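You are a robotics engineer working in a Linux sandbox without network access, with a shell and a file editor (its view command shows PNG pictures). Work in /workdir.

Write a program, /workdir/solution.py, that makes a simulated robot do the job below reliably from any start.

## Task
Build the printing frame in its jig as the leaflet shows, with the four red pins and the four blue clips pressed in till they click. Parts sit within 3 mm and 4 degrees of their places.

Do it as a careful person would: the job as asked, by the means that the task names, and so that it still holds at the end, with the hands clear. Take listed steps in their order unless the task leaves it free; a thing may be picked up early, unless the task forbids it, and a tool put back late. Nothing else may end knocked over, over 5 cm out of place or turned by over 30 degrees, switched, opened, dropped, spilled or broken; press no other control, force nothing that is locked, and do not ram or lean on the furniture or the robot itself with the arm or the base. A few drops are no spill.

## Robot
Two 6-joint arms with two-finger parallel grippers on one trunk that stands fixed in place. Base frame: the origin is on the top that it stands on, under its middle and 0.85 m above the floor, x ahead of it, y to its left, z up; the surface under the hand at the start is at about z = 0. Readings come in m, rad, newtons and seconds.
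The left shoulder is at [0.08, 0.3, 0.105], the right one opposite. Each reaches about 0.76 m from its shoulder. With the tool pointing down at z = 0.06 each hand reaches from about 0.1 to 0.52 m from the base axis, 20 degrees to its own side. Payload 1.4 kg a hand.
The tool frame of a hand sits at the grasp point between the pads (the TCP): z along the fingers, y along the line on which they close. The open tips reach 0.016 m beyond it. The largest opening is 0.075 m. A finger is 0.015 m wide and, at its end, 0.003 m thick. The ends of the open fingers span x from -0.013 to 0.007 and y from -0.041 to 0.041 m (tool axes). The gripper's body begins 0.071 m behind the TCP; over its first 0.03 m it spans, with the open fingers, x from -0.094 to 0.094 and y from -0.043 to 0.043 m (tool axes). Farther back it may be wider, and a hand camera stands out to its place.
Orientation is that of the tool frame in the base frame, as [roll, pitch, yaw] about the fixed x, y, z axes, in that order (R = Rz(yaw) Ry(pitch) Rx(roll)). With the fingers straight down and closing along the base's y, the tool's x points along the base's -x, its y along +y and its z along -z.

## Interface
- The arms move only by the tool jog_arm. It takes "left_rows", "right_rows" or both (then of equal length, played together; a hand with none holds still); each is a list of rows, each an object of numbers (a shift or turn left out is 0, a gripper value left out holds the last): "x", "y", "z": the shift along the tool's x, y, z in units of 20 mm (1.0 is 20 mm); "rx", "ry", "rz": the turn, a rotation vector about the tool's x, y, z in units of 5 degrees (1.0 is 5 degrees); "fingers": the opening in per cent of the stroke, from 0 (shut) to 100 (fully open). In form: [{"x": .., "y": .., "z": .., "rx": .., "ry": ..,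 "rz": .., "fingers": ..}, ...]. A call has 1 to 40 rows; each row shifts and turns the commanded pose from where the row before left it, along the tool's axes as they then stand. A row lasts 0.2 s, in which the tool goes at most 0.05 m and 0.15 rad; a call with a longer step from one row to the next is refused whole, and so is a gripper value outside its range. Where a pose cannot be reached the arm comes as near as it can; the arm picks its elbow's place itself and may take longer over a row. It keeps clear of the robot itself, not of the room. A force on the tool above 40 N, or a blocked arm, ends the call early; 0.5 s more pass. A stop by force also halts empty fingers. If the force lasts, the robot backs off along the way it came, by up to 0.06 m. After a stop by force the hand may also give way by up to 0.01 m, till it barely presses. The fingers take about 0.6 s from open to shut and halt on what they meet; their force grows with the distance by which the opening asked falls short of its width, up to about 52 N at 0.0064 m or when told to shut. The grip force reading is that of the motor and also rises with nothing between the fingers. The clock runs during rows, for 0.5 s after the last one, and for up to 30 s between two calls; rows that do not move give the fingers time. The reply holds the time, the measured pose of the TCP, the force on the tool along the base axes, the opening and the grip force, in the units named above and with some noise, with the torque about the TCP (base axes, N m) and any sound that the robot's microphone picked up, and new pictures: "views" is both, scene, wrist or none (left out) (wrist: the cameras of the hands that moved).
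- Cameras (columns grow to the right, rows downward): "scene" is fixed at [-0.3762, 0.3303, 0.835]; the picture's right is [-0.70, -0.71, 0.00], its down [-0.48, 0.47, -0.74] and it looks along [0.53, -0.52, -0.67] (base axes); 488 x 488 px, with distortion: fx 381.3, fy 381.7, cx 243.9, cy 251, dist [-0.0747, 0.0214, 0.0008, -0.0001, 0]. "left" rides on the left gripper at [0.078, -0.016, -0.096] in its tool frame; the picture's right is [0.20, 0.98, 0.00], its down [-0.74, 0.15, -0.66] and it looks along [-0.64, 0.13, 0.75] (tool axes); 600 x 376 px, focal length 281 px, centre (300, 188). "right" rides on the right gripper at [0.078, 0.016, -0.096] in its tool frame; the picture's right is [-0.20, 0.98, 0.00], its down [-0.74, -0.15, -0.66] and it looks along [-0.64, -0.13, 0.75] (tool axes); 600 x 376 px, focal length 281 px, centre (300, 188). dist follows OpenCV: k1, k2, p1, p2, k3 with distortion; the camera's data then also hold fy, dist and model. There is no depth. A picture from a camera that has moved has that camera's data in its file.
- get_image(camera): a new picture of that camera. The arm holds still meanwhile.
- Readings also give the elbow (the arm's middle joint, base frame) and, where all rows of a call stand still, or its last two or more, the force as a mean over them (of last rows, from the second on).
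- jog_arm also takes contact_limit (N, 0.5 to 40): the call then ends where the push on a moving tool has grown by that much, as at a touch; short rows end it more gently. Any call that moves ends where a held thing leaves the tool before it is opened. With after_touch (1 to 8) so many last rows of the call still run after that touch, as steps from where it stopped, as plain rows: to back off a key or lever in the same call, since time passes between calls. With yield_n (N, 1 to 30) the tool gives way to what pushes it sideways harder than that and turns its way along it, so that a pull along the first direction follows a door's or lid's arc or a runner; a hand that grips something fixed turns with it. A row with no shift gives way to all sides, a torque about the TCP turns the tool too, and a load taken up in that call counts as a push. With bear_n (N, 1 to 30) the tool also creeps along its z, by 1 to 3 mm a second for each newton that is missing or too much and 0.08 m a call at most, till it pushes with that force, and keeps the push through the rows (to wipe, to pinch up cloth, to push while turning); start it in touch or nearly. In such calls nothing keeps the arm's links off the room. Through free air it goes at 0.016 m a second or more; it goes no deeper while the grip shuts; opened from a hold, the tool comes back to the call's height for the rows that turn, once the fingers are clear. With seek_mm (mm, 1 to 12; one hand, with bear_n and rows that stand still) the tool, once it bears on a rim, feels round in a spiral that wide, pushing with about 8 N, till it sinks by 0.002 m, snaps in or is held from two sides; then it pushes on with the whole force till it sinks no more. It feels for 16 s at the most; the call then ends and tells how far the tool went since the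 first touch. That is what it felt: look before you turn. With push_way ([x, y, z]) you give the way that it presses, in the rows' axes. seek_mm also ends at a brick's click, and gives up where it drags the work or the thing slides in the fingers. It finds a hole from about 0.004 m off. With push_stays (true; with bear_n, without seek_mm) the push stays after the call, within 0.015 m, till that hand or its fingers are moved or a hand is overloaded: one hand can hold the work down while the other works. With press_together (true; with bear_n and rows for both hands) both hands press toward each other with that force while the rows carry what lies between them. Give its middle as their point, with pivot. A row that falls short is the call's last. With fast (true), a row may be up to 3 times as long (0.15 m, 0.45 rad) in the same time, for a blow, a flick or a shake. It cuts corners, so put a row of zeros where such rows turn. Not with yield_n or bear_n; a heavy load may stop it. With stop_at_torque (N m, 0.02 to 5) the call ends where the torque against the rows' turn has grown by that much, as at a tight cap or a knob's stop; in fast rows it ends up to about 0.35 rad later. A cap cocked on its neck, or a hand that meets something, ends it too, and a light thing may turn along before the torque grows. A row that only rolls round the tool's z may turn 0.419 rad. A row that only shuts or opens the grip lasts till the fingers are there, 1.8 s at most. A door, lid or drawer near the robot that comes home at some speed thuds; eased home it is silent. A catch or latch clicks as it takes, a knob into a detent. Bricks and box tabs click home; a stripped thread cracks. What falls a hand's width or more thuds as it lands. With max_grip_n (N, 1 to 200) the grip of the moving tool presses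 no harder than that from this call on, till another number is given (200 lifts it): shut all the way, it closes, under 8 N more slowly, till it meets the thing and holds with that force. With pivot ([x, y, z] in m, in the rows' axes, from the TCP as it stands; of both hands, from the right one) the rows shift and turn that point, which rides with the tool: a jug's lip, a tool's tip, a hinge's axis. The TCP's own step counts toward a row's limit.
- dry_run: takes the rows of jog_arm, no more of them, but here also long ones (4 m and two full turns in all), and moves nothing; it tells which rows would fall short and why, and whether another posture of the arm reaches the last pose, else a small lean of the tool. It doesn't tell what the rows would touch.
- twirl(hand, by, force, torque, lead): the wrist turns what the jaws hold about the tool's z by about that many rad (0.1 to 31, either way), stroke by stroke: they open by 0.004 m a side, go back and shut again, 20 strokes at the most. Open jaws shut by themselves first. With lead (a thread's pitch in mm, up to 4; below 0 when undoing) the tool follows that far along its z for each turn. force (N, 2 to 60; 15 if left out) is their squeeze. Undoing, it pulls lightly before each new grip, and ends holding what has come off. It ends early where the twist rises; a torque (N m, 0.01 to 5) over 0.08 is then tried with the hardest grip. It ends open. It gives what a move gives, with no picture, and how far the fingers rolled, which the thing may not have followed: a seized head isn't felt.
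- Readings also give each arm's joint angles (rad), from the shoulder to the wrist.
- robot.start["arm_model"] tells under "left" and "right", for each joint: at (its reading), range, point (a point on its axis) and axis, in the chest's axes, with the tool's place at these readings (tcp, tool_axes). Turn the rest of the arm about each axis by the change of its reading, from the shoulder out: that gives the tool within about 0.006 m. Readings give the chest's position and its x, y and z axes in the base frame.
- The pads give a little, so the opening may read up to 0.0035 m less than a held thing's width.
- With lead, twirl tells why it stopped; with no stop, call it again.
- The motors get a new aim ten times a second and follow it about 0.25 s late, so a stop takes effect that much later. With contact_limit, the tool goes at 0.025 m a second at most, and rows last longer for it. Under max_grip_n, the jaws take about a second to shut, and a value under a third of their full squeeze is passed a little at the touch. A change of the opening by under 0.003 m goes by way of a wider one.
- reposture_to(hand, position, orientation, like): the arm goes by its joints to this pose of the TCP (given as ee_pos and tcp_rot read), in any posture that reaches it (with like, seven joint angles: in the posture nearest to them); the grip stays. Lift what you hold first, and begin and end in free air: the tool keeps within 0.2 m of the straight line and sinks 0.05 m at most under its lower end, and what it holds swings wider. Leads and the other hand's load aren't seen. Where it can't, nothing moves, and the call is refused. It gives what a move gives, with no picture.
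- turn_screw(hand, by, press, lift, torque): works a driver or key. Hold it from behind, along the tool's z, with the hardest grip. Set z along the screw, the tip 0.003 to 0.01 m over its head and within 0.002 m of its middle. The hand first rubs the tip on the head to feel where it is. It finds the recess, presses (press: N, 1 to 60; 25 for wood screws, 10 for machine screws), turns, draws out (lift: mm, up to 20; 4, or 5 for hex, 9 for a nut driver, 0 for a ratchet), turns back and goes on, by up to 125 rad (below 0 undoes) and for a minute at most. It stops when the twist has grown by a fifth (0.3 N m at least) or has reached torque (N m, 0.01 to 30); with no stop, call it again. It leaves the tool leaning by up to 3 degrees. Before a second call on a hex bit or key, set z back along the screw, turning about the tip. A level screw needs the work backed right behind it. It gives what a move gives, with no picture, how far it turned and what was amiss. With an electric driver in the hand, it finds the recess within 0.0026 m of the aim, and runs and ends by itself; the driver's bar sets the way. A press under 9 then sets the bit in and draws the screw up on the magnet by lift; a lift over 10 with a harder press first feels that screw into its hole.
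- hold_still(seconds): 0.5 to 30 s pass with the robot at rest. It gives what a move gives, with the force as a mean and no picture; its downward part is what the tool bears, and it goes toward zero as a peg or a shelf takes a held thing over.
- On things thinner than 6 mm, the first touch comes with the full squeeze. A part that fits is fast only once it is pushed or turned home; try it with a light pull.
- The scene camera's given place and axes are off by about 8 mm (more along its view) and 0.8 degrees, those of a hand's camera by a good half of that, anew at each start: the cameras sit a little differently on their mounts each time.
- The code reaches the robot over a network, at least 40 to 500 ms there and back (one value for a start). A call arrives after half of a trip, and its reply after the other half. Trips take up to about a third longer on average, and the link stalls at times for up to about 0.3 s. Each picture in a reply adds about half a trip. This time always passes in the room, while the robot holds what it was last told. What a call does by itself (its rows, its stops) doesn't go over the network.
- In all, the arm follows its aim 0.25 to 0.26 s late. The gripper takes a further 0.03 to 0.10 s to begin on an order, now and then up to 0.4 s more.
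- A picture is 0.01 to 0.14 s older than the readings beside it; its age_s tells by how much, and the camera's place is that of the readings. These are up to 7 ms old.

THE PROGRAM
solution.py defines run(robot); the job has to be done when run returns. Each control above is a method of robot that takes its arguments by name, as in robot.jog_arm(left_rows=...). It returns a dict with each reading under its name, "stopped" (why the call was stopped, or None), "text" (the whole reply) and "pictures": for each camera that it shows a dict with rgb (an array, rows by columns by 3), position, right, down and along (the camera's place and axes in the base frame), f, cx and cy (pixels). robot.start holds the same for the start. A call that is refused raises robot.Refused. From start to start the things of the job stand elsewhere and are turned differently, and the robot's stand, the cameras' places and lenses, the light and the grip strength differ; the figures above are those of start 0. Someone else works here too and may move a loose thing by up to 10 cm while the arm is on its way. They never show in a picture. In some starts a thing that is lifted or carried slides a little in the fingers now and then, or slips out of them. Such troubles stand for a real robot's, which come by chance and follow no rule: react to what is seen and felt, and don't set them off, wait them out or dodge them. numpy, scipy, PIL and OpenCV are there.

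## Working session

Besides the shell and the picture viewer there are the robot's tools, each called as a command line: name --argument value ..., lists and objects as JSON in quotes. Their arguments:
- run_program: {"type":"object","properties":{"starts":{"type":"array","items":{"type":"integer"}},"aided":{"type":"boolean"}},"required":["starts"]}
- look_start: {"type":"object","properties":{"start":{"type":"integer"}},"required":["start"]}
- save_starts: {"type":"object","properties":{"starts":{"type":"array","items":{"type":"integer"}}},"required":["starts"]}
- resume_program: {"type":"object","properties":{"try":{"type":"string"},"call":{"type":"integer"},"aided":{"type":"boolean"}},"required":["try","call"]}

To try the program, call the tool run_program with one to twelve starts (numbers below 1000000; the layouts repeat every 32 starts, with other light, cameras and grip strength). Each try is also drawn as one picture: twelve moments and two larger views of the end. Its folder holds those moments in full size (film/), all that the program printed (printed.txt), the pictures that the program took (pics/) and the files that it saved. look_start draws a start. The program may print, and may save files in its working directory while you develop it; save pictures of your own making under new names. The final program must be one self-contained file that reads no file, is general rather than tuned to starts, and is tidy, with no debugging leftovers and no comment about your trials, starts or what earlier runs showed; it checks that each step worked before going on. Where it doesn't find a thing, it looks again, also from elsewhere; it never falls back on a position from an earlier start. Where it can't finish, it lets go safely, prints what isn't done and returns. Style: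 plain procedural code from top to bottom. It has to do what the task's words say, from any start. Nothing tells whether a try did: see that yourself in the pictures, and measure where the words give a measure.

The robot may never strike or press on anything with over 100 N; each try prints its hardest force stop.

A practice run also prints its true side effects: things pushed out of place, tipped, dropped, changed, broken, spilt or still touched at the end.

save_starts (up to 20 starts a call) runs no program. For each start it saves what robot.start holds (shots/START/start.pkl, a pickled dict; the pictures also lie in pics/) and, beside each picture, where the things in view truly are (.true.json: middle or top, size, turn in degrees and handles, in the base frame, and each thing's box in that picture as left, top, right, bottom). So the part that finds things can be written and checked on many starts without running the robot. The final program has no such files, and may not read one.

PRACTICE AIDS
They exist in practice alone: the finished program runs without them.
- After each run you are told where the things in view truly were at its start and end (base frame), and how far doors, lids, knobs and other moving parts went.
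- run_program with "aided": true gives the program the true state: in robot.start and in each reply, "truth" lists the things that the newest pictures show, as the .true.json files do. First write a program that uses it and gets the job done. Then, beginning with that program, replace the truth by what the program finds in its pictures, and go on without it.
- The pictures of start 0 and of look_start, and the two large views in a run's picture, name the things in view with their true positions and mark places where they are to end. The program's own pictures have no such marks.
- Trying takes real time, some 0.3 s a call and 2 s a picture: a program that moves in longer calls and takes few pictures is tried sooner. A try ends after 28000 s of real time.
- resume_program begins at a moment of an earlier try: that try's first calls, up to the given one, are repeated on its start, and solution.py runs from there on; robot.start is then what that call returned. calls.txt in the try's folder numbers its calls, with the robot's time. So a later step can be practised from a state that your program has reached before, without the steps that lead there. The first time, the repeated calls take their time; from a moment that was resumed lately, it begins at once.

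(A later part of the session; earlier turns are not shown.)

```bash
cd /workdir && cat src/32_search.py src/35_looking.py src/40_survey.py
```

```text
# ---------------------------------------------------------------- searching by colour

CELL = 2.5 * MM


def likeness(view, colour):
    """How well each pixel has a colour, from 0 to 1."""
    hue, leeway, palest, deepest, strength = colour
    hsv = cv2.cvtColor(cv2.GaussianBlur(np.float32(view.rgb), (0, 0), 0.55), cv2.COLOR_RGB2HSV)
    off, saturation = np.abs((hsv[..., 0] - hue + 180) % 360 - 180), hsv[..., 1]
    return np.clip(np.min([2 - 1.5 * off / leeway, 0.5 + (saturation - palest) / 0.1,
                           0.5 + (deepest - saturation) / 0.1, saturation * hsv[..., 2] / strength], 0), 0, 1)


def unblocked(view):
    """1 where the picture is not taken up by the hand."""
    height, width = view.rgb.shape[:2]
    pixels = np.stack(np.meshgrid(np.arange(2, width, 5), np.arange(2, height, 5)), -1)
    rays = np.c_[(pixels.reshape(-1, 2) - view.centre) / view.focal, np.ones(pixels.size // 2)]
    blocked = hidden(view.camera[:3, 3], placed(view.camera, rays), view.tool, view.hand, 1.5 * MM)
    return cv2.resize(np.uint8(~blocked).reshape(pixels.shape[:2]), (width, height))


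def unexplained(view, parts):
    """0 where the picture shows one of these parts, else 1."""
    mask = np.ones(view.rgb.shape[:2], np.float32)
    for body in (placed(part.pose, body) for part in parts for body in part.shape.bodies):
        pixels, depth = project(view, body)
        if depth.min() > 0.03:
            cv2.fillConvexPoly(mask, cv2.convexHull(np.int32(pixels)), 0)
    return cv2.erode(mask, np.ones((5, 5)))


def from_above(views, colour, level, area, known=()):
    """A map of the area at this height: toward 1 where the views show the colour other than on known parts,
    -1 where they do not, 0 if unseen."""
    xs, ys = (np.arange(low, high, CELL) for low, high in area.T)
    points = np.stack(np.meshgrid(xs, ys, [level], indexing="ij"), -1)[:, :, 0]
    total, weights = np.zeros(points.shape[:2]), np.full(points.shape[:2], 0.02)
    for view in views:
        pixels, depth = project(view, points)
        steepness = (view.camera[2, 3] - level) / length(points - view.camera[:3, 3])
        weight = sample(view.unblocked, pixels) * in_picture(view, pixels, 1) * (depth > 0.03) * steepness ** 4
        total += weight * (2 * sample(likeness(view, colour) * unexplained(view, known), pixels) - 1)
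        weights += weight
    return np.float32(total / weights)


def patches_like(ground, area, size, fringe, count):
    """The places (score, x, y, yaw) where the map best shows a rectangle of this size with a bare fringe."""
    half = int((length(size) / 2 + fringe) / CELL) + 1
    offsets = np.stack(np.meshgrid(*[np.arange(-half, half + 1) * CELL] * 2, indexing="ij"), -1)
    yaws = np.linspace(0, np.pi, int(np.clip(3 * (size[0] - size[1]) / CELL / 2, 1, 48)), endpoint=False)
    best, turn = np.full(ground.shape, -1, np.float32), np.zeros(ground.shape)
    for yaw in yaws:
        outside = (np.abs(offsets @ flat_pose(0, 0, 0, yaw)[:2, :2]) - np.array(size) / 2).max(-1)
        inner, outer = outside < 0, (outside > CELL) & (outside < CELL + fringe)
        kernel = np.float32(inner / inner.sum() - outer / outer.sum()) / 2
        score = cv2.filter2D(ground, -1, kernel, borderType=cv2.BORDER_CONSTANT)
        best, turn = np.maximum(best, score), np.where(score > best, yaw, turn)
    found = []
    for _ in range(count):
        row, column = np.unravel_index(best.argmax(), best.shape)
        found.append((best[row, column], *(area[0] + CELL * np.array([row, column])), turn[row, column]))
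        along = 0.4 * (size[0] - size[1]) / CELL * np.array([np.sin(found[-1][3]), np.cos(found[-1][3])])
        ends = [tuple(np.rint((column, row) + side * along).astype(int).tolist()) for side in (1, -1)]
        cv2.line(best, *ends, -1, int(1.3 * size[1] / CELL))
    return found


def best_views(views, part, count):
    """The views of one arm that show most of a part, and largest."""
    points = placed(part.pose, 0.8 * part.shape.corners + 0.2 * part.shape.corners.mean(0))
    worth = []
    for view in views:
        pixels, depth = project(view, points)
        shown = sample(view.unblocked, pixels[None])[0] * in_picture(view, pixels, 3) * (depth > 0.03)
        steepness = view.camera[2, 3] / length(points - view.camera[:3, 3])
        worth.append((shown * steepness / length(points - view.camera[:3, 3])).mean())
    ranked = [views[k] for k in np.argsort(worth)[::-1] if worth[k] > max(0.3, 0.35 * max(worth))]
    return [view for view in ranked if view.side == ranked[0].side][:count]


def ways_to_lie(kind, x, y, yaw, ground):
    """Poses in which a part may lie round this point of the map, the likely ones first."""
    turns = {"long bar": [(0, 0), (0, np.pi)], "short bar": [(0, 0), (0, np.pi)],
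             "clip": [(0, 0), (25 * DEG, 0), (-25 * DEG, 0)],
             "pin": [(0, 0), (np.pi, 0)] + [(roll * DEG, k * np.pi / 4) for roll in (85, 50) for k in range(8)]}.get(kind, [(0, 0)])
    shape, poses = SHAPES[kind], []
    for roll, spin in turns:
        frame = flat_pose(0, 0, 0, yaw + spin) @ pose(turn=(roll, 0, 0))
        frame[:2, 3] = np.array([x, y]) - placed(frame, (0, 0, 27 * MM) if kind == "pin" else shape.middle)[:2]
        poses.append(raised(frame, ground - lowest(frame, shape.corners)))
    return poses


def overlap(one, other):
    """Whether two parts would take up the same room."""
    points = placed(inverse(other.pose) @ one.pose, 0.7 * one.shape.corners + 0.3 * one.shape.middle)
    points = np.vstack([points, (points + points[::-1]) / 2, (points + points.mean(0)) / 2])
    return any((points @ walls[:, :3].T + walls[:, 3]).max(1).min() < -2 * MM for walls in other.shape.solids)


def is_good(seen, quality=0.6, hits=15):
    return seen.quality > quality and seen.hits > hits


def tidied(kind, frame):
    """A roll that is too small to be measured is taken as none. A pin's x is taken level, as it is round."""
    if kind != "pin":
        roll, top = np.arcsin(frame[2, 1]), np.array([0, 0, SHAPES[kind].middle[2] * 1.6])
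        return frame @ pose(top, (-roll, 0, 0)) @ pose(-top) if abs(roll) < 4 * DEG and kind != "mesh" else frame
    axis, head = frame[:3, 2], placed(frame, (0, 0, 27 * MM))
    lean = pose(turn=(tilt_of(frame), 0, 0)) if tilt_of(frame) > 4 * DEG else np.eye(4)
    return pose(head, (0, 0, np.arctan2(axis[0], -axis[1]) * (tilt_of(frame) > 4 * DEG))) @ lean @ pose((0, 0, -27 * MM))


def best_fit(kind, views, guesses, doubt, reach, others, enough=0.85):
    """The best fit from several guesses. The two likeliest are fitted anew, a bar also shifted along itself or turned."""
    fits, changes = [], [(0, 0)]
    if "bar" in kind:
        changes += [(9, 0), (-9, 0), (0, 6), (0, -6), (20, 0), (-20, 0), (33, 0), (-33, 0)]
    for _ in range(2):
        for guess in guesses:
            fits.append(fit(SHAPES[kind], views, guess, doubt, reach, others))
            if fits[-1].quality > enough:
                return fits[-1]
        likely = [seen.pose for seen in sorted(fits, key=lambda seen: -seen.hits)[:2] if seen.hits > 6]
        guesses = [frame @ flat_pose(shift * MM, 0, 0, turn * DEG) for shift, turn in changes for frame in likely]
    return max(fits, key=lambda seen: seen.quality)


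def locate(kind, views, guesses, others):
    """The best fit to all the views, begun from each of the first few alone."""
    fits, doubt = [], KINDS[kind].doubt
    for view in views[:3]:
        fits.append(fit(SHAPES[kind], views, best_fit(kind, [view], guesses, doubt, 9, others).pose, doubt, 9, others))
        if fits[-1].quality > 0.8:
            break
    return max(fits, key=lambda seen: seen.quality, default=None)


def find_parts(job, views, kind, grounds):
    """New parts of a kind that the views show lying at about these heights, the surest first."""
    facts, others, spots, found = KINDS[kind], [job.jig, *job.parts], [], []
    support = widened(np.maximum(relief(others), BOARD), 4)
    same_colour = [part for part in job.parts if KINDS[part.kind].colour == facts.colour]
    for ground, level in itertools.product(grounds, facts.levels):
        colours = from_above(views, facts.colour, ground + level, WORK_AREA, same_colour)
        spots += [(*spot, ground) for spot in patches_like(colours, WORK_AREA, facts.patch, 6 * MM, 2 * facts.count + 4)]
    for score, x, y, yaw, ground in sorted(spots, reverse=True):
        alike = stock(job, kind) + [part for quality, part in found if quality > 0.8]
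        if score < 0.2 or job.arms[0].walls[cells(np.array([x, y]))] > 0.04 or any(
                length(middle(part)[:2] - (x, y)) < 15 * MM for part in alike):
            continue
        guesses = ways_to_lie(kind, x, y, yaw, ground)
        if clash(support, guesses[0], SHAPES[kind].skin) > -10 * MM:
            seen = locate(kind, best_views(views, new_part(kind, guesses[0]), 4), guesses, others)
            if seen and is_good(seen) and clash(support, seen.pose, SHAPES[kind].skin) > -7 * MM:
                found.append((seen.quality, new_part(kind, tidied(kind, seen.pose))))
    kept = []
    for _, part in sorted(found, key=lambda f: -f[0]):
        if not any(overlap(part, other) for other in kept + others):
            kept.append(part)
    return kept


def board_heights(views):
    """A map of the ground, which is raised where the green boards lie."""
    green = cv2.morphologyEx(np.uint8(from_above(views, GREEN, BOARD, WORK_AREA) > 0.2), cv2.MORPH_OPEN, np.ones((3, 3)))
    green = cv2.morphologyEx(green, cv2.MORPH_CLOSE, np.ones((19, 19)))
    return cv2.resize(np.float32(green * BOARD), MAP_X.shape[::-1], interpolation=cv2.INTER_NEAREST)
# ---------------------------------------------------------------- looking

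def camera_on(arm, errors):
    return nudged(arm.mount, errors[MOUNT])


def aim_view(arm, view):
    """Gives a view the poses that follow from the arm's calibration as it now stands."""
    view.tool = true_tool(arm, arm.errors, view.readings, view.way)
    view.camera = view.tool @ camera_on(arm, arm.errors)
    return view


def developed(view):
    """Marks where a view shows the hand, and smooths the picture and takes out its colour cast, as the hand is grey."""
    view.unblocked = unblocked(view)
    grey = np.median(view.rgb[cv2.erode(1 - view.unblocked, np.ones((41, 41))) > 0] + 3.0, axis=0)
    view.rgb = cv2.convertScaleAbs(cv2.GaussianBlur(view.rgb * np.clip(grey.mean() / grey, 0.85, 1.15), (0, 0), 0.6))
    return view


def look(arm):
    """The picture that came with the last move, or else a new one."""
    if arm.picture is None:
        send(arm, [], picture=True)
    picture, arm.picture = arm.picture, None
    hand = [walls_of(points) for points in finger_parts(arm.gap) + [box_corners(HAND_BODY[0])]]
    return developed(aim_view(arm, SimpleNamespace(
        rgb=picture["rgb"], focal=picture["f"], centre=np.array([picture["cx"], picture["cy"]]) - 0.5,
        slack=1.5, side=arm.side, readings=arm.readings, way=arm.way, hand=hand)))


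def viewpoints(arm, target, distances, above_centre=0.3):
    """Reachable tool poses that show the target above the fingers, their angles and the sight's slant."""
    slants = [(0, 0)] + [(slant * DEG, side) for slant in (15, 30, 45, 58) for side in np.arange(12) * np.pi / 6]
    grid = np.array([(*s, spin, d) for s in slants for spin in np.arange(18) * np.pi / 9 for d in distances])
    slant, side, spin, distance = grid.T
    sight = Rotation.from_euler("ZYZ", np.c_[side, np.pi - slant, spin])
    cameras = np.tile(np.eye(4), (len(grid), 1, 1))
    cameras[:, :3, :3] = (sight * Rotation.from_rotvec((-above_centre, 0, 0))).as_matrix()
    cameras[:, :3, 3] = target - sight.apply((0, 0, 1)) * distance[:, None]
    tools = cameras @ inverse(camera_on(arm, arm.errors))
    angles = angles_for(arm, tools)
    good = (joint_room(arm, angles) > 0.06) & (np.abs(angles[:, 4] - np.pi / 2) < 0.8) & (tools[:, 2, 2] < -0.4)
    good[good] = clash(np.maximum(widened(arm.walls, 25), CLEAR_HEIGHT), tools[good], bulk(arm)) < 0
    good &= body_room(arm, angles) > 25 * MM
    if not good.any():
        raise Stuck(f"the {arm.name} arm has no place to look from")
    return tools[good], angles[good], slant[good]


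def sight_worth(cameras, points):
    """How well each camera pose shows each point past the shut fingers: 1 from straight above and near."""
    rays = points - cameras[..., None, :3, 3]
    across, down, depth = np.moveaxis(rays @ cameras[..., :3, :3], -1, 0)
    across, down = np.abs(across) / np.maximum(depth, 0.01), down / np.maximum(depth, 0.01)
    shown = (across < 1) & (np.abs(down) < 0.6) & (across > 0.62 * down + 0.17)
    return shown * (rays[..., 2] / length(rays)) ** 2 * np.minimum(1, 0.3 / length(rays)) ** 2


def look_at(arm, target, distance, avoid=()):
    """Looks at a point from as steeply above as the arm can, and from elsewhere than the views to avoid."""
    tools, angles, slant = viewpoints(arm, target, distance * np.array([0.75, 1, 1.2, 1.5, 2]))
    eyes = (tools @ camera_on(arm, arm.errors))[:, :3, 3]
    cost = slant + 2 * np.abs(np.log(length(eyes - target) / distance)) + 0.1 * length(angles - angles_of(arm))
    for view in avoid:
        cost += 1.5 * np.exp(-(length(eyes - view.camera[:3, 3]) / (0.4 * distance)) ** 2)
    travel(arm, tools[cost.argmin()], opening=0 if arm.load is None else None, picture=True)
    return look(arm)


# ---------------------------------------------------------------- calibration on the jig

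def camera_slopes(arm, view):
    """How the view's camera moves, in its own axes, for one spread of each error."""
    def camera(errors):
        return true_tool(arm, errors, view.readings, view.way) @ camera_on(arm, errors)
    here = camera(arm.errors)
    return np.array([between(here, camera(arm.errors + step)) for step in np.diag(ERROR_SPREAD) * 0.01]).T / 0.01


def carried_over(frame):
    """Turns a small step in the axes of a pose's parent into the same step in the pose's axes."""
    back = frame[:3, :3].T
    return np.block([[back, back @ np.cross(frame[:3, 3], np.eye(3))], [np.zeros((3, 3)), back]])


def adjust(arm, sightings, jig, jig_doubt):
    """Fits the arm's errors, and the jig's place on the table, to all the arm's sightings of the jig."""
    noise = np.diag(np.array([0.3, 0.3, 0.3, 1.2, 1.2, 1.2]) ** 2) * 1e-6
    for _ in range(3):
        information = np.eye(33)
        pull = np.r_[(USUAL_ERRORS - arm.errors) / ERROR_SPREAD, 0, 0, 0]
        for view, seen, certainty in sightings:
            expected = inverse(aim_view(arm, view).camera) @ jig.pose
            carry = carried_over(expected)
            slope = np.c_[-carry @ camera_slopes(arm, view), np.eye(6)[:, [0, 1, 5]] * jig_doubt]
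            weight = np.linalg.inv(np.linalg.inv(certainty / 4 + np.eye(6)) + carry @ noise @ carry.T)
            misfit = between(expected, seen)
            if len(sightings) > 3:
                weight /= 1 + misfit @ weight @ misfit / 40
            information += slope.T @ weight @ slope
            pull += slope.T @ weight @ misfit
        step = np.linalg.solve(information, pull)
        arm.errors = arm.errors + step[:30] * ERROR_SPREAD
        jig.pose = nudged(jig.pose, np.eye(6)[:, [0, 1, 5]] @ (step[30:] * jig_doubt))


def plate_guesses(views, count):
    area = np.array([(0.02, -0.65), (0.62, 0.35)])
    found = patches_like(from_above(views, BROWN, PLATE * MM, area), area, (0.29, 0.23), 12 * MM, count)
    return [flat_pose(x, y, 0, yaw) for score, x, y, yaw in found if score > 0.2]


def sight_jig(view, guess):
    """The jig's pose in a view of an arm that may still be far off, or None."""
    doubt, best = np.array([0.015, 0.015, 0.015, 0.06, 0.06, 0.08]), None
    starts = [guess] + [nudged(g, (0, 0, 0, 0, 0, np.pi * (g[:3, 0] @ guess[:3, 0] < 0))) for g in plate_guesses([view], 1)]
    for start, reach in itertools.product(starts, (0, 12, 30)):
        rough = fit(SHAPES["plate"], [view], start, doubt, reach).pose if reach else start
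        seen = fit(SHAPES["jig"], [view], rough, doubt, 8)
        if best is None or seen.hits > best.hits:
            best = seen
        if best.quality > 0.8:
            break
    return best if best.quality > 0.6 and best.hits > 90 else None


def find_jig(job, arm):
    views = []
    for x, y in 2 * [(0.3, -0.17), (0.3, -0.3), (0.3, -0.05)]:
        views.append(look_at(arm, np.array([x, y, 0]), 0.33, views))
        for guess in plate_guesses(views, 2):
            seen = sight_jig(views[-1], guess)
            if seen:
                job.jig = job.work = new_part("jig", flat_pose(*seen.pose[:2, 3], 0, yaw_of(seen.pose)))
                return
    raise Stuck("the jig was not found")


def calibrate(job, arm, jig_doubt):
    """Looks at the jig from postures that differ as much as can be, and fits the arm's errors to what it sees."""
    sightings, postures = [], [angles_of(arm)]
    stops = np.array([body.mean(0) for body in SHAPES["jig"].bodies[:-1]])
    for _ in range(16):
        tools, angles, slant = viewpoints(arm, job.jig.pose[:3, 3], (0.24, 0.28, 0.32, 0.37), 0.25)
        shown = (sight_worth(tools @ camera_on(arm, arm.errors), placed(job.jig.pose, stops)) > 0).sum(1)
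        fresh = np.min([length((angles - posture) * (1, 1, 1, 2, 2, 0.7)) for posture in postures], 0)
        best = np.argmax(fresh - 0.4 * np.clip(9 - shown, 0, None) - 3 * np.clip(slant - 46 * DEG, 0, None))
        postures.append(angles[best])
        travel(arm, tools[best], opening=0, picture=True)
        view = look(arm)
        seen = sight_jig(view, job.jig.pose)
        if seen:
            sightings.append((view, inverse(view.camera) @ seen.pose, seen.information))
            adjust(arm, sightings, job.jig, jig_doubt)
        if len(sightings) == 8:
            return [aim_view(arm, view) for view, _, _ in sightings]
    raise Stuck(f"the {arm.name} arm could not be calibrated on the jig")
# ---------------------------------------------------------------- finding the parts

SPOTS = np.array([(x, y, 0.02) for x in np.arange(0.04, 0.7, 0.03) for y in np.arange(-0.82, 0.4, 0.03)
                  if 0.1 < np.hypot(x - FOOT[0], abs(y) - FOOT[1]) < 0.66])
GROUNDS = np.array([4, 18, 38]) * MM
NEARNESS = np.exp(-(length(SPOTS[:, None] - SPOTS) / 0.06) ** 2) / 12


def stock(job, kind):
    return [part for part in job.parts if part.kind == kind]


def loose(job, kind):
    return [part for part in stock(job, kind) if not part.seat]


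def lacking(job, kind):
    return KINDS[kind].count - len(stock(job, kind))


def nearer_arm(job, point):
    return job.arms[int(point[1] > 0)]


def look_down_on(job, point, distance, avoid=()):
    arm = nearer_arm(job, point)
    make_way(job, arm)
    return look_at(arm, point, distance, avoid)


def look_over(job, wants, arm=None):
    """Takes the picture that shows most of the spots that are still wanted, and lowers their wants."""
    focus, wanted = (NEARNESS @ wants).argmax(), wants.copy()
    wants *= 1 - 3 * NEARNESS[focus]
    arm = arm or nearer_arm(job, SPOTS[focus])
    foot = foot_of(arm)
    target = foot + (SPOTS[focus] - foot) * max(1, 0.22 / length(SPOTS[focus] - foot))
    tools, angles, _ = viewpoints(arm, target, (0.22, 0.28, 0.34, 0.42))
    worth = sight_worth(tools @ camera_on(arm, arm.errors), SPOTS)
    best = np.argmax(worth @ wanted * (1 - 0.04 * length(angles - angles_of(arm))))
    np.minimum(wants, wanted * (1 - 0.8 * worth[best]), out=wants)
    make_way(job, arm)
    travel(arm, tools[best], opening=0, picture=True)
    return look(arm)


def open_spots(job):
    return 1.0 * (job.arms[0].walls[cells(SPOTS)] < 0)


def survey(job):
    """Calibrates each arm, has it look over its side of the table, and notes the parts and the boards."""
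    right, left = job.arms
    park(left)
    find_jig(job, right)
    right.walls = left.walls = walls_round(job.jig.pose[:2, 3], job.arms)
    views = []
    for arm in job.arms:
        make_way(job, arm)
        views += calibrate(job, arm, np.array([0.05, 0.05, 0.2]) * (arm is right))
        right.walls = left.walls = walls_round(job.jig.pose[:2, 3], job.arms)
        wants = open_spots(job) * ((SPOTS[:, 1] > 0) == (arm is left))
        wants *= np.prod([1 - 0.6 * sight_worth(view.camera, SPOTS) for view in views], 0)
        while (NEARNESS @ wants).max() > 0.2:
            with contextlib.suppress(Stuck):
                views.append(look_over(job, wants, arm))
    job.ground = board_heights(views)
    for kind in KINDS:
        job.parts += find_parts(job, views, kind, GROUNDS[:1])[:lacking(job, kind)]
    search(job, KINDS)


def confirm(job, view, hint):
    """Takes up a part that one picture seems to show, if another from elsewhere bears it out."""
    pair = [view, look_down_on(job, middle(hint), 0.14 + hint.shape.size, [view])]
    job.parts += [part for part in find_parts(job, pair, hint.kind, GROUNDS)
                  if length(middle(part) - middle(hint)) < 0.05][:min(1, lacking(job, hint.kind))]


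def search(job, kinds):
    """Looks for the missing parts of these kinds: first where one was last known, then all over the table."""
    wants = open_spots(job)
    if job.last_loss is not None:
        wants *= 1 + 8 * np.exp(-(length(SPOTS[:, :2] - job.last_loss) / 0.14) ** 2)
    while any(lacking(job, kind) for kind in kinds) and (NEARNESS @ wants).max() > 0.08:
        with contextlib.suppress(Stuck):
            view = look_over(job, wants)
            for kind in (kind for kind in kinds if lacking(job, kind)):
                for hint in find_parts(job, [view], kind, GROUNDS)[:lacking(job, kind)]:
                    confirm(job, view, hint)
    job.last_loss = None
```

```bash
cd /workdir && cat src/50_plans.py
```

```text
# ---------------------------------------------------------------- choosing grasps and goals

HOVER, LET_GO_GAP, EMPTY_GAP, DETOUR = 45 * MM, 8 * MM, 4 * MM, 6.0


def pinch(point, spin, tilt, depth):
    """The tool's pose in a part's frame when the pads close on a point with the tips that far beyond it."""
    pad_middle = np.array([2.35 - depth / 3, 0, TIP / MM - depth]) * MM
    return flat_pose(*np.multiply(point, MM), spin * DEG) @ pose(turn=(0, np.pi + tilt * DEG, 0)) @ pose(-pad_middle)


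def span(shape, tool):
    """How far the fingers have to be open, in mm, to have a part between them."""
    x, y, z = placed(inverse(tool), np.vstack([shape.corners, shape.rims[:, 0]])).T / MM
    far, near, _ = finger_cut(z)
    return 2 * np.abs(y[(z < TIP / MM) & (x > far - 1) & (x < near + 1) & (np.abs(y) < 60)]).max(initial=0)


def grasp_table(kind, pinches, depths, tilts, skews=(0,)):
    """All grasps that follow from (point, spin, width, cost), less deep or less open at a further cost.

    A skewed grasp comes down across the part, which the closing fingers then turn into the pose that is held.
    """
    rows = []
    for (point, spin, width, cost), tilt, skew, depth in itertools.product(pinches, tilts, skews, depths):
        tool, held = pinch(point, spin + skew, tilt, depth), pinch(point, spin, tilt, depth)
        needed = max(width, span(SHAPES[kind], tool)) if skew else width
        cost += abs(skew) / 15 + 0.8 * (depth < max(depths))
        rows += [(tool, held, width * MM, min((needed + extra) * MM, STROKE), cost + 0.6 * (extra < 16))
                 for extra in (16, 8) if needed + extra < STROKE / MM + 2]
    return SimpleNamespace(**dict(zip(("pose", "held", "width", "opening", "cost"), map(np.array, zip(*rows)))))


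def either_way(*angles):
    return sorted({sign * angle for angle in angles for sign in (1, -1)}, key=abs)


def bar_pinches(places, best):
    return [((x * side, 0, 12), spin, 30, abs(x - best) / 20) for x in places for spin, side in ((0, -1), (180, 1))]


def clip_pinches(places):
    return ([((x, 0, 5), spin, 22, abs(x) / 18) for x in places for spin in (0, 180)]
            + [((0, 0, 5), spin, 60, 1.5) for spin in (90, 270)])


# For each kind: the usual grasps, and those for a part that none of these can take.
TILTS, STEEP_TILTS = either_way(0, 10, 20, 28, 35), either_way(0, 15, 28, 35, 41, 49, 57)
MESH_PINCHES = [((x, 0, 10), spin, 12, 0) for x in (97, -97) for spin in (90, -90)]
PIN_PINCHES = [((0, 0, 27.5), spin, 18, 0) for spin in range(0, 360, 30)]
GRASPS = {kind: [grasp_table(kind, *recipe) for recipe in recipes] for kind, recipes in {
    "long bar": [(bar_pinches(either_way(0, 22, 45), 0), (6, 2), TILTS),
                 (bar_pinches(either_way(0, 30, 60), 0), (6, 2), STEEP_TILTS, either_way(0, 12, 25))],
    "short bar": [(bar_pinches((44, 20, 0, -25), 44), (6, 2), TILTS),
                  (bar_pinches(either_way(0, 30, 60), 0), (6, 2), STEEP_TILTS, either_way(0, 12, 25))],
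    "mesh": [(MESH_PINCHES, (4, 2), TILTS), (MESH_PINCHES, (4, 2), STEEP_TILTS, either_way(0, 12))],
    "clip": [(clip_pinches([0]), (3, 1), TILTS),
             (clip_pinches(either_way(0, 18)), (3, 1), STEEP_TILTS, either_way(0, 10, 22, 34, 45, 55))],
    "pin": [(PIN_PINCHES, (4.5, 2.5), TILTS + either_way(*range(40, 155, 5))),
            (PIN_PINCHES[3::6], (4.5, 2.5), either_way(*range(0, 181, 10)), either_way(10, 20, 30))]}.items()}
SAME_TURNED = {"long bar": 1, "short bar": 1, "mesh": 2, "clip": 2, "pin": 18}


def way_in(steps, aim, leeway, depth, catch=0):
    """The steps (x, y, z, roll, pitch, yaw) from its goal through which a part goes in, how well it has to be lined up,
    how far off and how high it may be at the end, and how far above its seat it rests until it is pressed."""
    return SimpleNamespace(steps=[pose(np.multiply(step[:3], MM), np.multiply(step[3:] or (0, 0, 0), DEG)) for step in steps],
                           aim=aim * MM, leeway=leeway * MM, depth=depth * MM, catch=catch * MM)


# A short bar dips one end between the long bars, slides up to that one, and then lowers the other end.
# The mesh does the same with a corner of the end by which it is held.
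WAYS_IN = {"long bar": way_in([(0, 0, 13), (0, 0, -3)], 1.2, 2.8, 5),
           "short bar": way_in([(3, -2, 17, 0, -3.5, 0), (3, -2, 9, 0, -3.5, 0), (-2.5, -2, 9, 0, -3.5, 0),
                                (-2.5, -2, 3), (0, 0, 2), (0, 0, -1.5)], 1.2, 2.5, 5),
           "pin": way_in([(0, 0, 17.5), (0, 0, -3)], 0.7, 4, 6, catch=8.5),
           "mesh": way_in([(-2.5, -2.5, 15, -2.5, 2, 0), (-2.5, -2.5, 6.6, -2.5, 2, 0), (3.2, 3.2, 6.6, -2.5, 2, -0.3),
                           (2.7, 2.7, 0, 0, 0, -0.3), (0.5, 0.5, -1.5, 0, -0.4, 0)], 1.5, 2.2, 2.2),
           "clip": way_in([(0, 0, 11), (0, 0, -2)], 0.6, 2.2, 4.5, catch=2)}


def backed_off(tools, distance):
    """Tool poses moved as nearly straight up as the plane of the pads allows."""
    result, way = tools.copy(), (0, 0, 1) - tools[..., :3, 1] * tools[..., 2:3, 1]
    result[..., :3, 3] += distance * way / (length(way)[..., None] + 1e-9)
    return result


def room_round(job, part):
    """Maps of what the hand must not touch when it handles this part, and of what it had better keep off."""
    solid = np.maximum(relief([job.jig] + [other for other in job.parts if other is not part]), job.arms[0].walls)
    ground = np.maximum(solid, job.ground)
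    return SimpleNamespace(hard=widened(solid, 1), soft=widened(ground, 3) + 1.5 * MM, ground=ground)


def pose_costs(arm, tools, gaps, room, leeway=0.0):
    """How awkward each tool pose is: endless where the arm cannot get there or the hand would hit something,
    and higher near the poses in which something has gone wrong."""
    shape, gaps = tools.shape[:-2], np.broadcast_to(gaps, tools.shape[:-2]).ravel()
    tools = tools.reshape(-1, 4, 4)
    angles, above = angles_for(arm, tools), angles_for(arm, backed_off(tools, HOVER))
    margin = np.minimum(joint_room(arm, angles), joint_room(arm, above) + 0.03)
    tilt = np.arccos(np.clip(-tools[:, 2, 2], -1, 1))
    slant = np.arccos(tools[:, 2, :3] @ arm.mount[:3, 3] / length(arm.mount[:3, 3]))
    costs, possible = np.full(len(tools), np.inf), np.flatnonzero((margin > 0.05) & (tilt < 62 * DEG))
    for some in (possible[first:first + 1000] for first in range(0, len(possible), 1000)):
        skin, clearance = hand_skin(gaps[some]), body_room(arm, angles[some])
        free = (clash(room.hard, tools[some], skin) < leeway) & (clearance > -12 * MM - 3 * leeway)
        some, skin, crowding = some[free], skin[free], np.clip(1 - clearance[free] / (20 * MM), 0, None)
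        costs[some] = (0.3 * np.clip(clash(room.soft, tools[some], skin) / MM, 0, 10) + 0.06 / margin[some]
                       + 3 * tilt[some] ** 2 + 5 * np.clip(slant[some] - 0.7, 0, None) ** 2 + 0.1 * angles[some, 5] ** 2
                       + 5 * crowding ** 2)
    for setback in arm.setbacks:
        costs += 3 * np.exp(-(((tools - setback)[:, :3] / (0.4, 0.4, 0.4, 0.08)) ** 2).sum((1, 2)))
    return costs.reshape(shape)


def plan_costs(arm, grasps, starts, goals, room):
    """For each start pose and each grasp: the cost of picking the part up so and taking it to the best goal."""
    costs = pose_costs(arm, starts[:, None] @ grasps.pose, grasps.opening, room) + grasps.cost
    usable = np.isfinite(costs).any(0)
    ends = np.array([goal.pose for goal in goals])[:, None] @ grasps.held[usable]
    placing = pose_costs(arm, ends, grasps.width[usable] + LET_GO_GAP, room)
    costs[:, usable] += np.min([row * (1.5 if goal.seat else 0.5) + goal.cost for row, goal in zip(placing, goals)], 0)
    return costs


def seat_goals(seat):
    """The poses in which a part may be let go in a seat."""
    turns = np.arange(SAME_TURNED[seat.kind]) * 2 * np.pi / SAME_TURNED[seat.kind]
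    offsets = [seat.offset @ flat_pose(0, 0, WAYS_IN[seat.kind].catch, turn) for turn in turns]
    return [SimpleNamespace(pose=seat.base.pose @ offset, seat=seat, offset=offset, cost=0.0) for offset in offsets]


def resting_places(job, part, room, count=12):
    """Poses in which the part could lie free and flat near the jig: where it is now, and elsewhere well spread."""
    low, high = -widened(-room.ground, 24), widened(room.ground, 24)
    taken = widened(relief([other for other in job.parts if other is not part]), 24) > 0
    near = (MAP_X > 0.1) & (MAP_X < job.jig.pose[0, 3] + 0.2) & (np.abs(MAP_Y - job.jig.pose[1, 3]) < 0.42)
    flat = ((high - low < MM) & (high < (PLATE + 1) * MM) & near & ~taken)[::15, ::15]
    places = np.column_stack([values[::15, ::15][flat] for values in (MAP_X, MAP_Y, high)])
    lying = pose(turn=(np.pi / 2 * (part.kind == "pin"), 0, 0)) @ pose(-part.shape.middle)
    lying = raised(lying, -lowest(lying, part.shape.corners))
    frames = np.array([pose(place) for place in places]).reshape(-1, 1, 4, 4) @ [
        flat_pose(0, 0, 0, turn * DEG) @ lying for turn in range(0, 360, 15)]
    free = clash(widened(room.ground, 5), frames, part.shape.skin[::3]) < 0.5 * MM
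    chosen, worth = [], free.mean(1) * (1 - length(places - middle(part)))
    for _ in range(min(count, len(places))):
        chosen.append(worth.argmax())
        worth = np.minimum(worth, 6 * length(places - places[chosen[-1]]))
    return frames[chosen][free[chosen]]


def station_goals(job, part, seat, room):
    """Places to put a part down on the way, from which another grasp or the other arm gets it into its seat.
    A pin that stands on its head is let go leaning, so that it tips onto its side; a clip may be let go on one end."""
    rests, goals = resting_places(job, part, room), []
    if not len(rests):
        return goals
    onward = np.min([plan_costs(arm, GRASPS[part.kind][0], rests, seat_goals(seat), room).min(1) for arm in job.arms], 0)
    leans = [(0, 0), (0, 12), (0, -12)] if part.kind == "clip" else [(18 * (part.pose[2, 2] < -0.5), 0)]
    for roll, pitch in leans:
        leaning = rests @ pose(turn=(roll * DEG, pitch * DEG, 0))
        leaning[:, 2, 3] += lowest(rests, part.shape.corners) - lowest(leaning, part.shape.corners)
        goals += [SimpleNamespace(pose=rest, seat=None, cost=DETOUR + min(cost, 30) + abs(pitch) / 4)
                  for rest, cost in zip(leaning, onward)]
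    return goals


def best_grasp(arms, part, grasps, goals, room):
    """The cost, arm and grasp that are best for taking a part to one of the goals."""
    costs = np.array([plan_costs(arm, grasps, part.pose[None], goals, room)[0] for arm in arms])
    costs += [0.3 * length(np.nan_to_num(angles_for(arm, part.pose @ grasps.pose) - angles_of(arm))) for arm in arms]
    which, number = np.unravel_index(costs.argmin(), costs.shape)
    return costs.min(), arms[which], SimpleNamespace(**{key: values[number] for key, values in vars(grasps).items()})


def choose_part(job, parts, seats):
    """The loose part that suits the first seat best, given that the others are needed for the other seats."""
    if not parts:
        raise Stuck(f"no loose {seats[0].kind} was found")
    rooms = [room_round(job, part) for part in parts]
    costs = np.array([[best_grasp(job.arms, part, GRASPS[part.kind][0], seat_goals(seat), room)[0]
                       for part, room in zip(parts, rooms)] for seat in seats[:len(parts)]])
    costs = np.minimum(costs, 25)
    costs[0] += [4 * part.failures - 50 * near_seat(part, seats[0]) for part in parts]
    return parts[linear_sum_assignment(costs)[1][0]]


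def plan(job, part, seat, arms):
    """The arm, grasp and goals for taking a part into a seat, by way of a station if that is better."""
    room, goals = room_round(job, part), seat_goals(seat)
    usual, unusual = GRASPS[part.kind]
    cost, arm, grasp = best_grasp(arms, part, usual, goals, room)
    if cost > DETOUR + 4:
        goals += station_goals(job, part, seat, room)
        cost, arm, grasp = best_grasp(arms, part, usual, goals, room)
    if cost > 3 * DETOUR:
        cost, arm, grasp = min((cost, arm, grasp), best_grasp(arms, part, unusual, goals, room), key=lambda best: best[0])
    if not np.isfinite(cost):
        raise Stuck(f"no way to grasp the {part.kind} was found")
    return SimpleNamespace(arm=arm, grasp=grasp, goals=goals, room=room, cost=cost)


def best_goal(job, arm, seat, course):
    """The best goal for the part as it really sits in the fingers."""
    def costs(goals):
        tools = np.array([goal.pose for goal in goals]) @ inverse(arm.grip)
        placing = pose_costs(arm, tools, arm.gap + LET_GO_GAP, course.room, 2.5 * MM)
        placing += 0.02 * length(np.nan_to_num(angles_for(arm, tools) - angles_of(arm)))
        return [cost * (1.5 if goal.seat else 0.5) + goal.cost for cost, goal in zip(placing, goals)]
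    goals = course.goals
    if min(costs(goals)) > course.cost + DETOUR:
        goals = seat_goals(seat) + station_goals(job, arm.load, seat, course.room)
    if not np.isfinite(min(costs(goals))):
        raise Stuck(f"the {arm.load.kind} cannot be set down as it is held")
    return goals[np.argmin(costs(goals))]


# ---------------------------------------------------------------- the seats

def new_seat(kind, base, offset):
    """A place for a part: a pose in the frame of the jig or of the bar that takes it."""
    return SimpleNamespace(kind=kind, base=base, offset=offset)


def seat_pose(seat):
    return seat.base.pose @ seat.offset


def near_seat(part, seat):
    return length(middle(part) - placed(seat_pose(seat), part.shape.middle)) < 25 * MM


def pinned_frame(job):
    """The frame as one body, where its bars were last seen. Its parts take their poses from it."""
    in_jig, bars = inverse(job.jig.pose), [stock(job, kind) for kind in ("short bar", "long bar")]
    x, y = (np.mean([(in_jig @ bar.pose)[k, 3] for bar in bars[k]]) for k in (0, 1))
    yaw = np.mean([np.arctan(np.tan(yaw_of(in_jig @ bar.pose))) for bar in bars[1]])
    frame = new_part("frame", job.jig.pose @ flat_pose(x, y, 0, yaw))
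    for part in (part for kind in IN_FRAME for part in stock(job, kind)):
        part.pose = min((frame.pose @ place for place in PLACES[part.kind]), key=lambda p: length((p - part.pose)[:3, 3]))
    return frame


def seats_for(job, kind):
    """The seats for a kind of part as the frame now stands, in the order in which they are filled."""
    if kind == "long bar":
        seats = [new_seat(kind, job.jig, place) for place in PLACES[kind]]
    elif kind == "short bar":
        holes = np.vstack([placed(inverse(job.jig.pose) @ bar.pose, [(x * MM, 0, 0) for x in (-115, 115)])
                           for bar in stock(job, "long bar")])
        seats = []
        for side in (1, -1):
            first, last = sorted(holes[holes[:, 0] * side > 0], key=lambda hole: hole[1] * side)
            frame = flat_pose(*(first + last)[:2] / 2, PLATE * MM, np.arctan2(*(last - first)[1::-1]))
            seats.append(new_seat(kind, job.jig, frame))
    elif kind == "pin":
        seats = [new_seat(kind, bar, pose((x * MM, 0, 2 * MM))) for bar in stock(job, "short bar") for x in (-85, 85)]
    else:
        job.work = pinned_frame(job)
        seats = [new_seat(kind, job.work, place) for place in PLACES[kind]]
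    return sorted(seats, key=lambda seat: seat_pose(seat)[1, 3] - 0.3 * seat_pose(seat)[0, 3])
```

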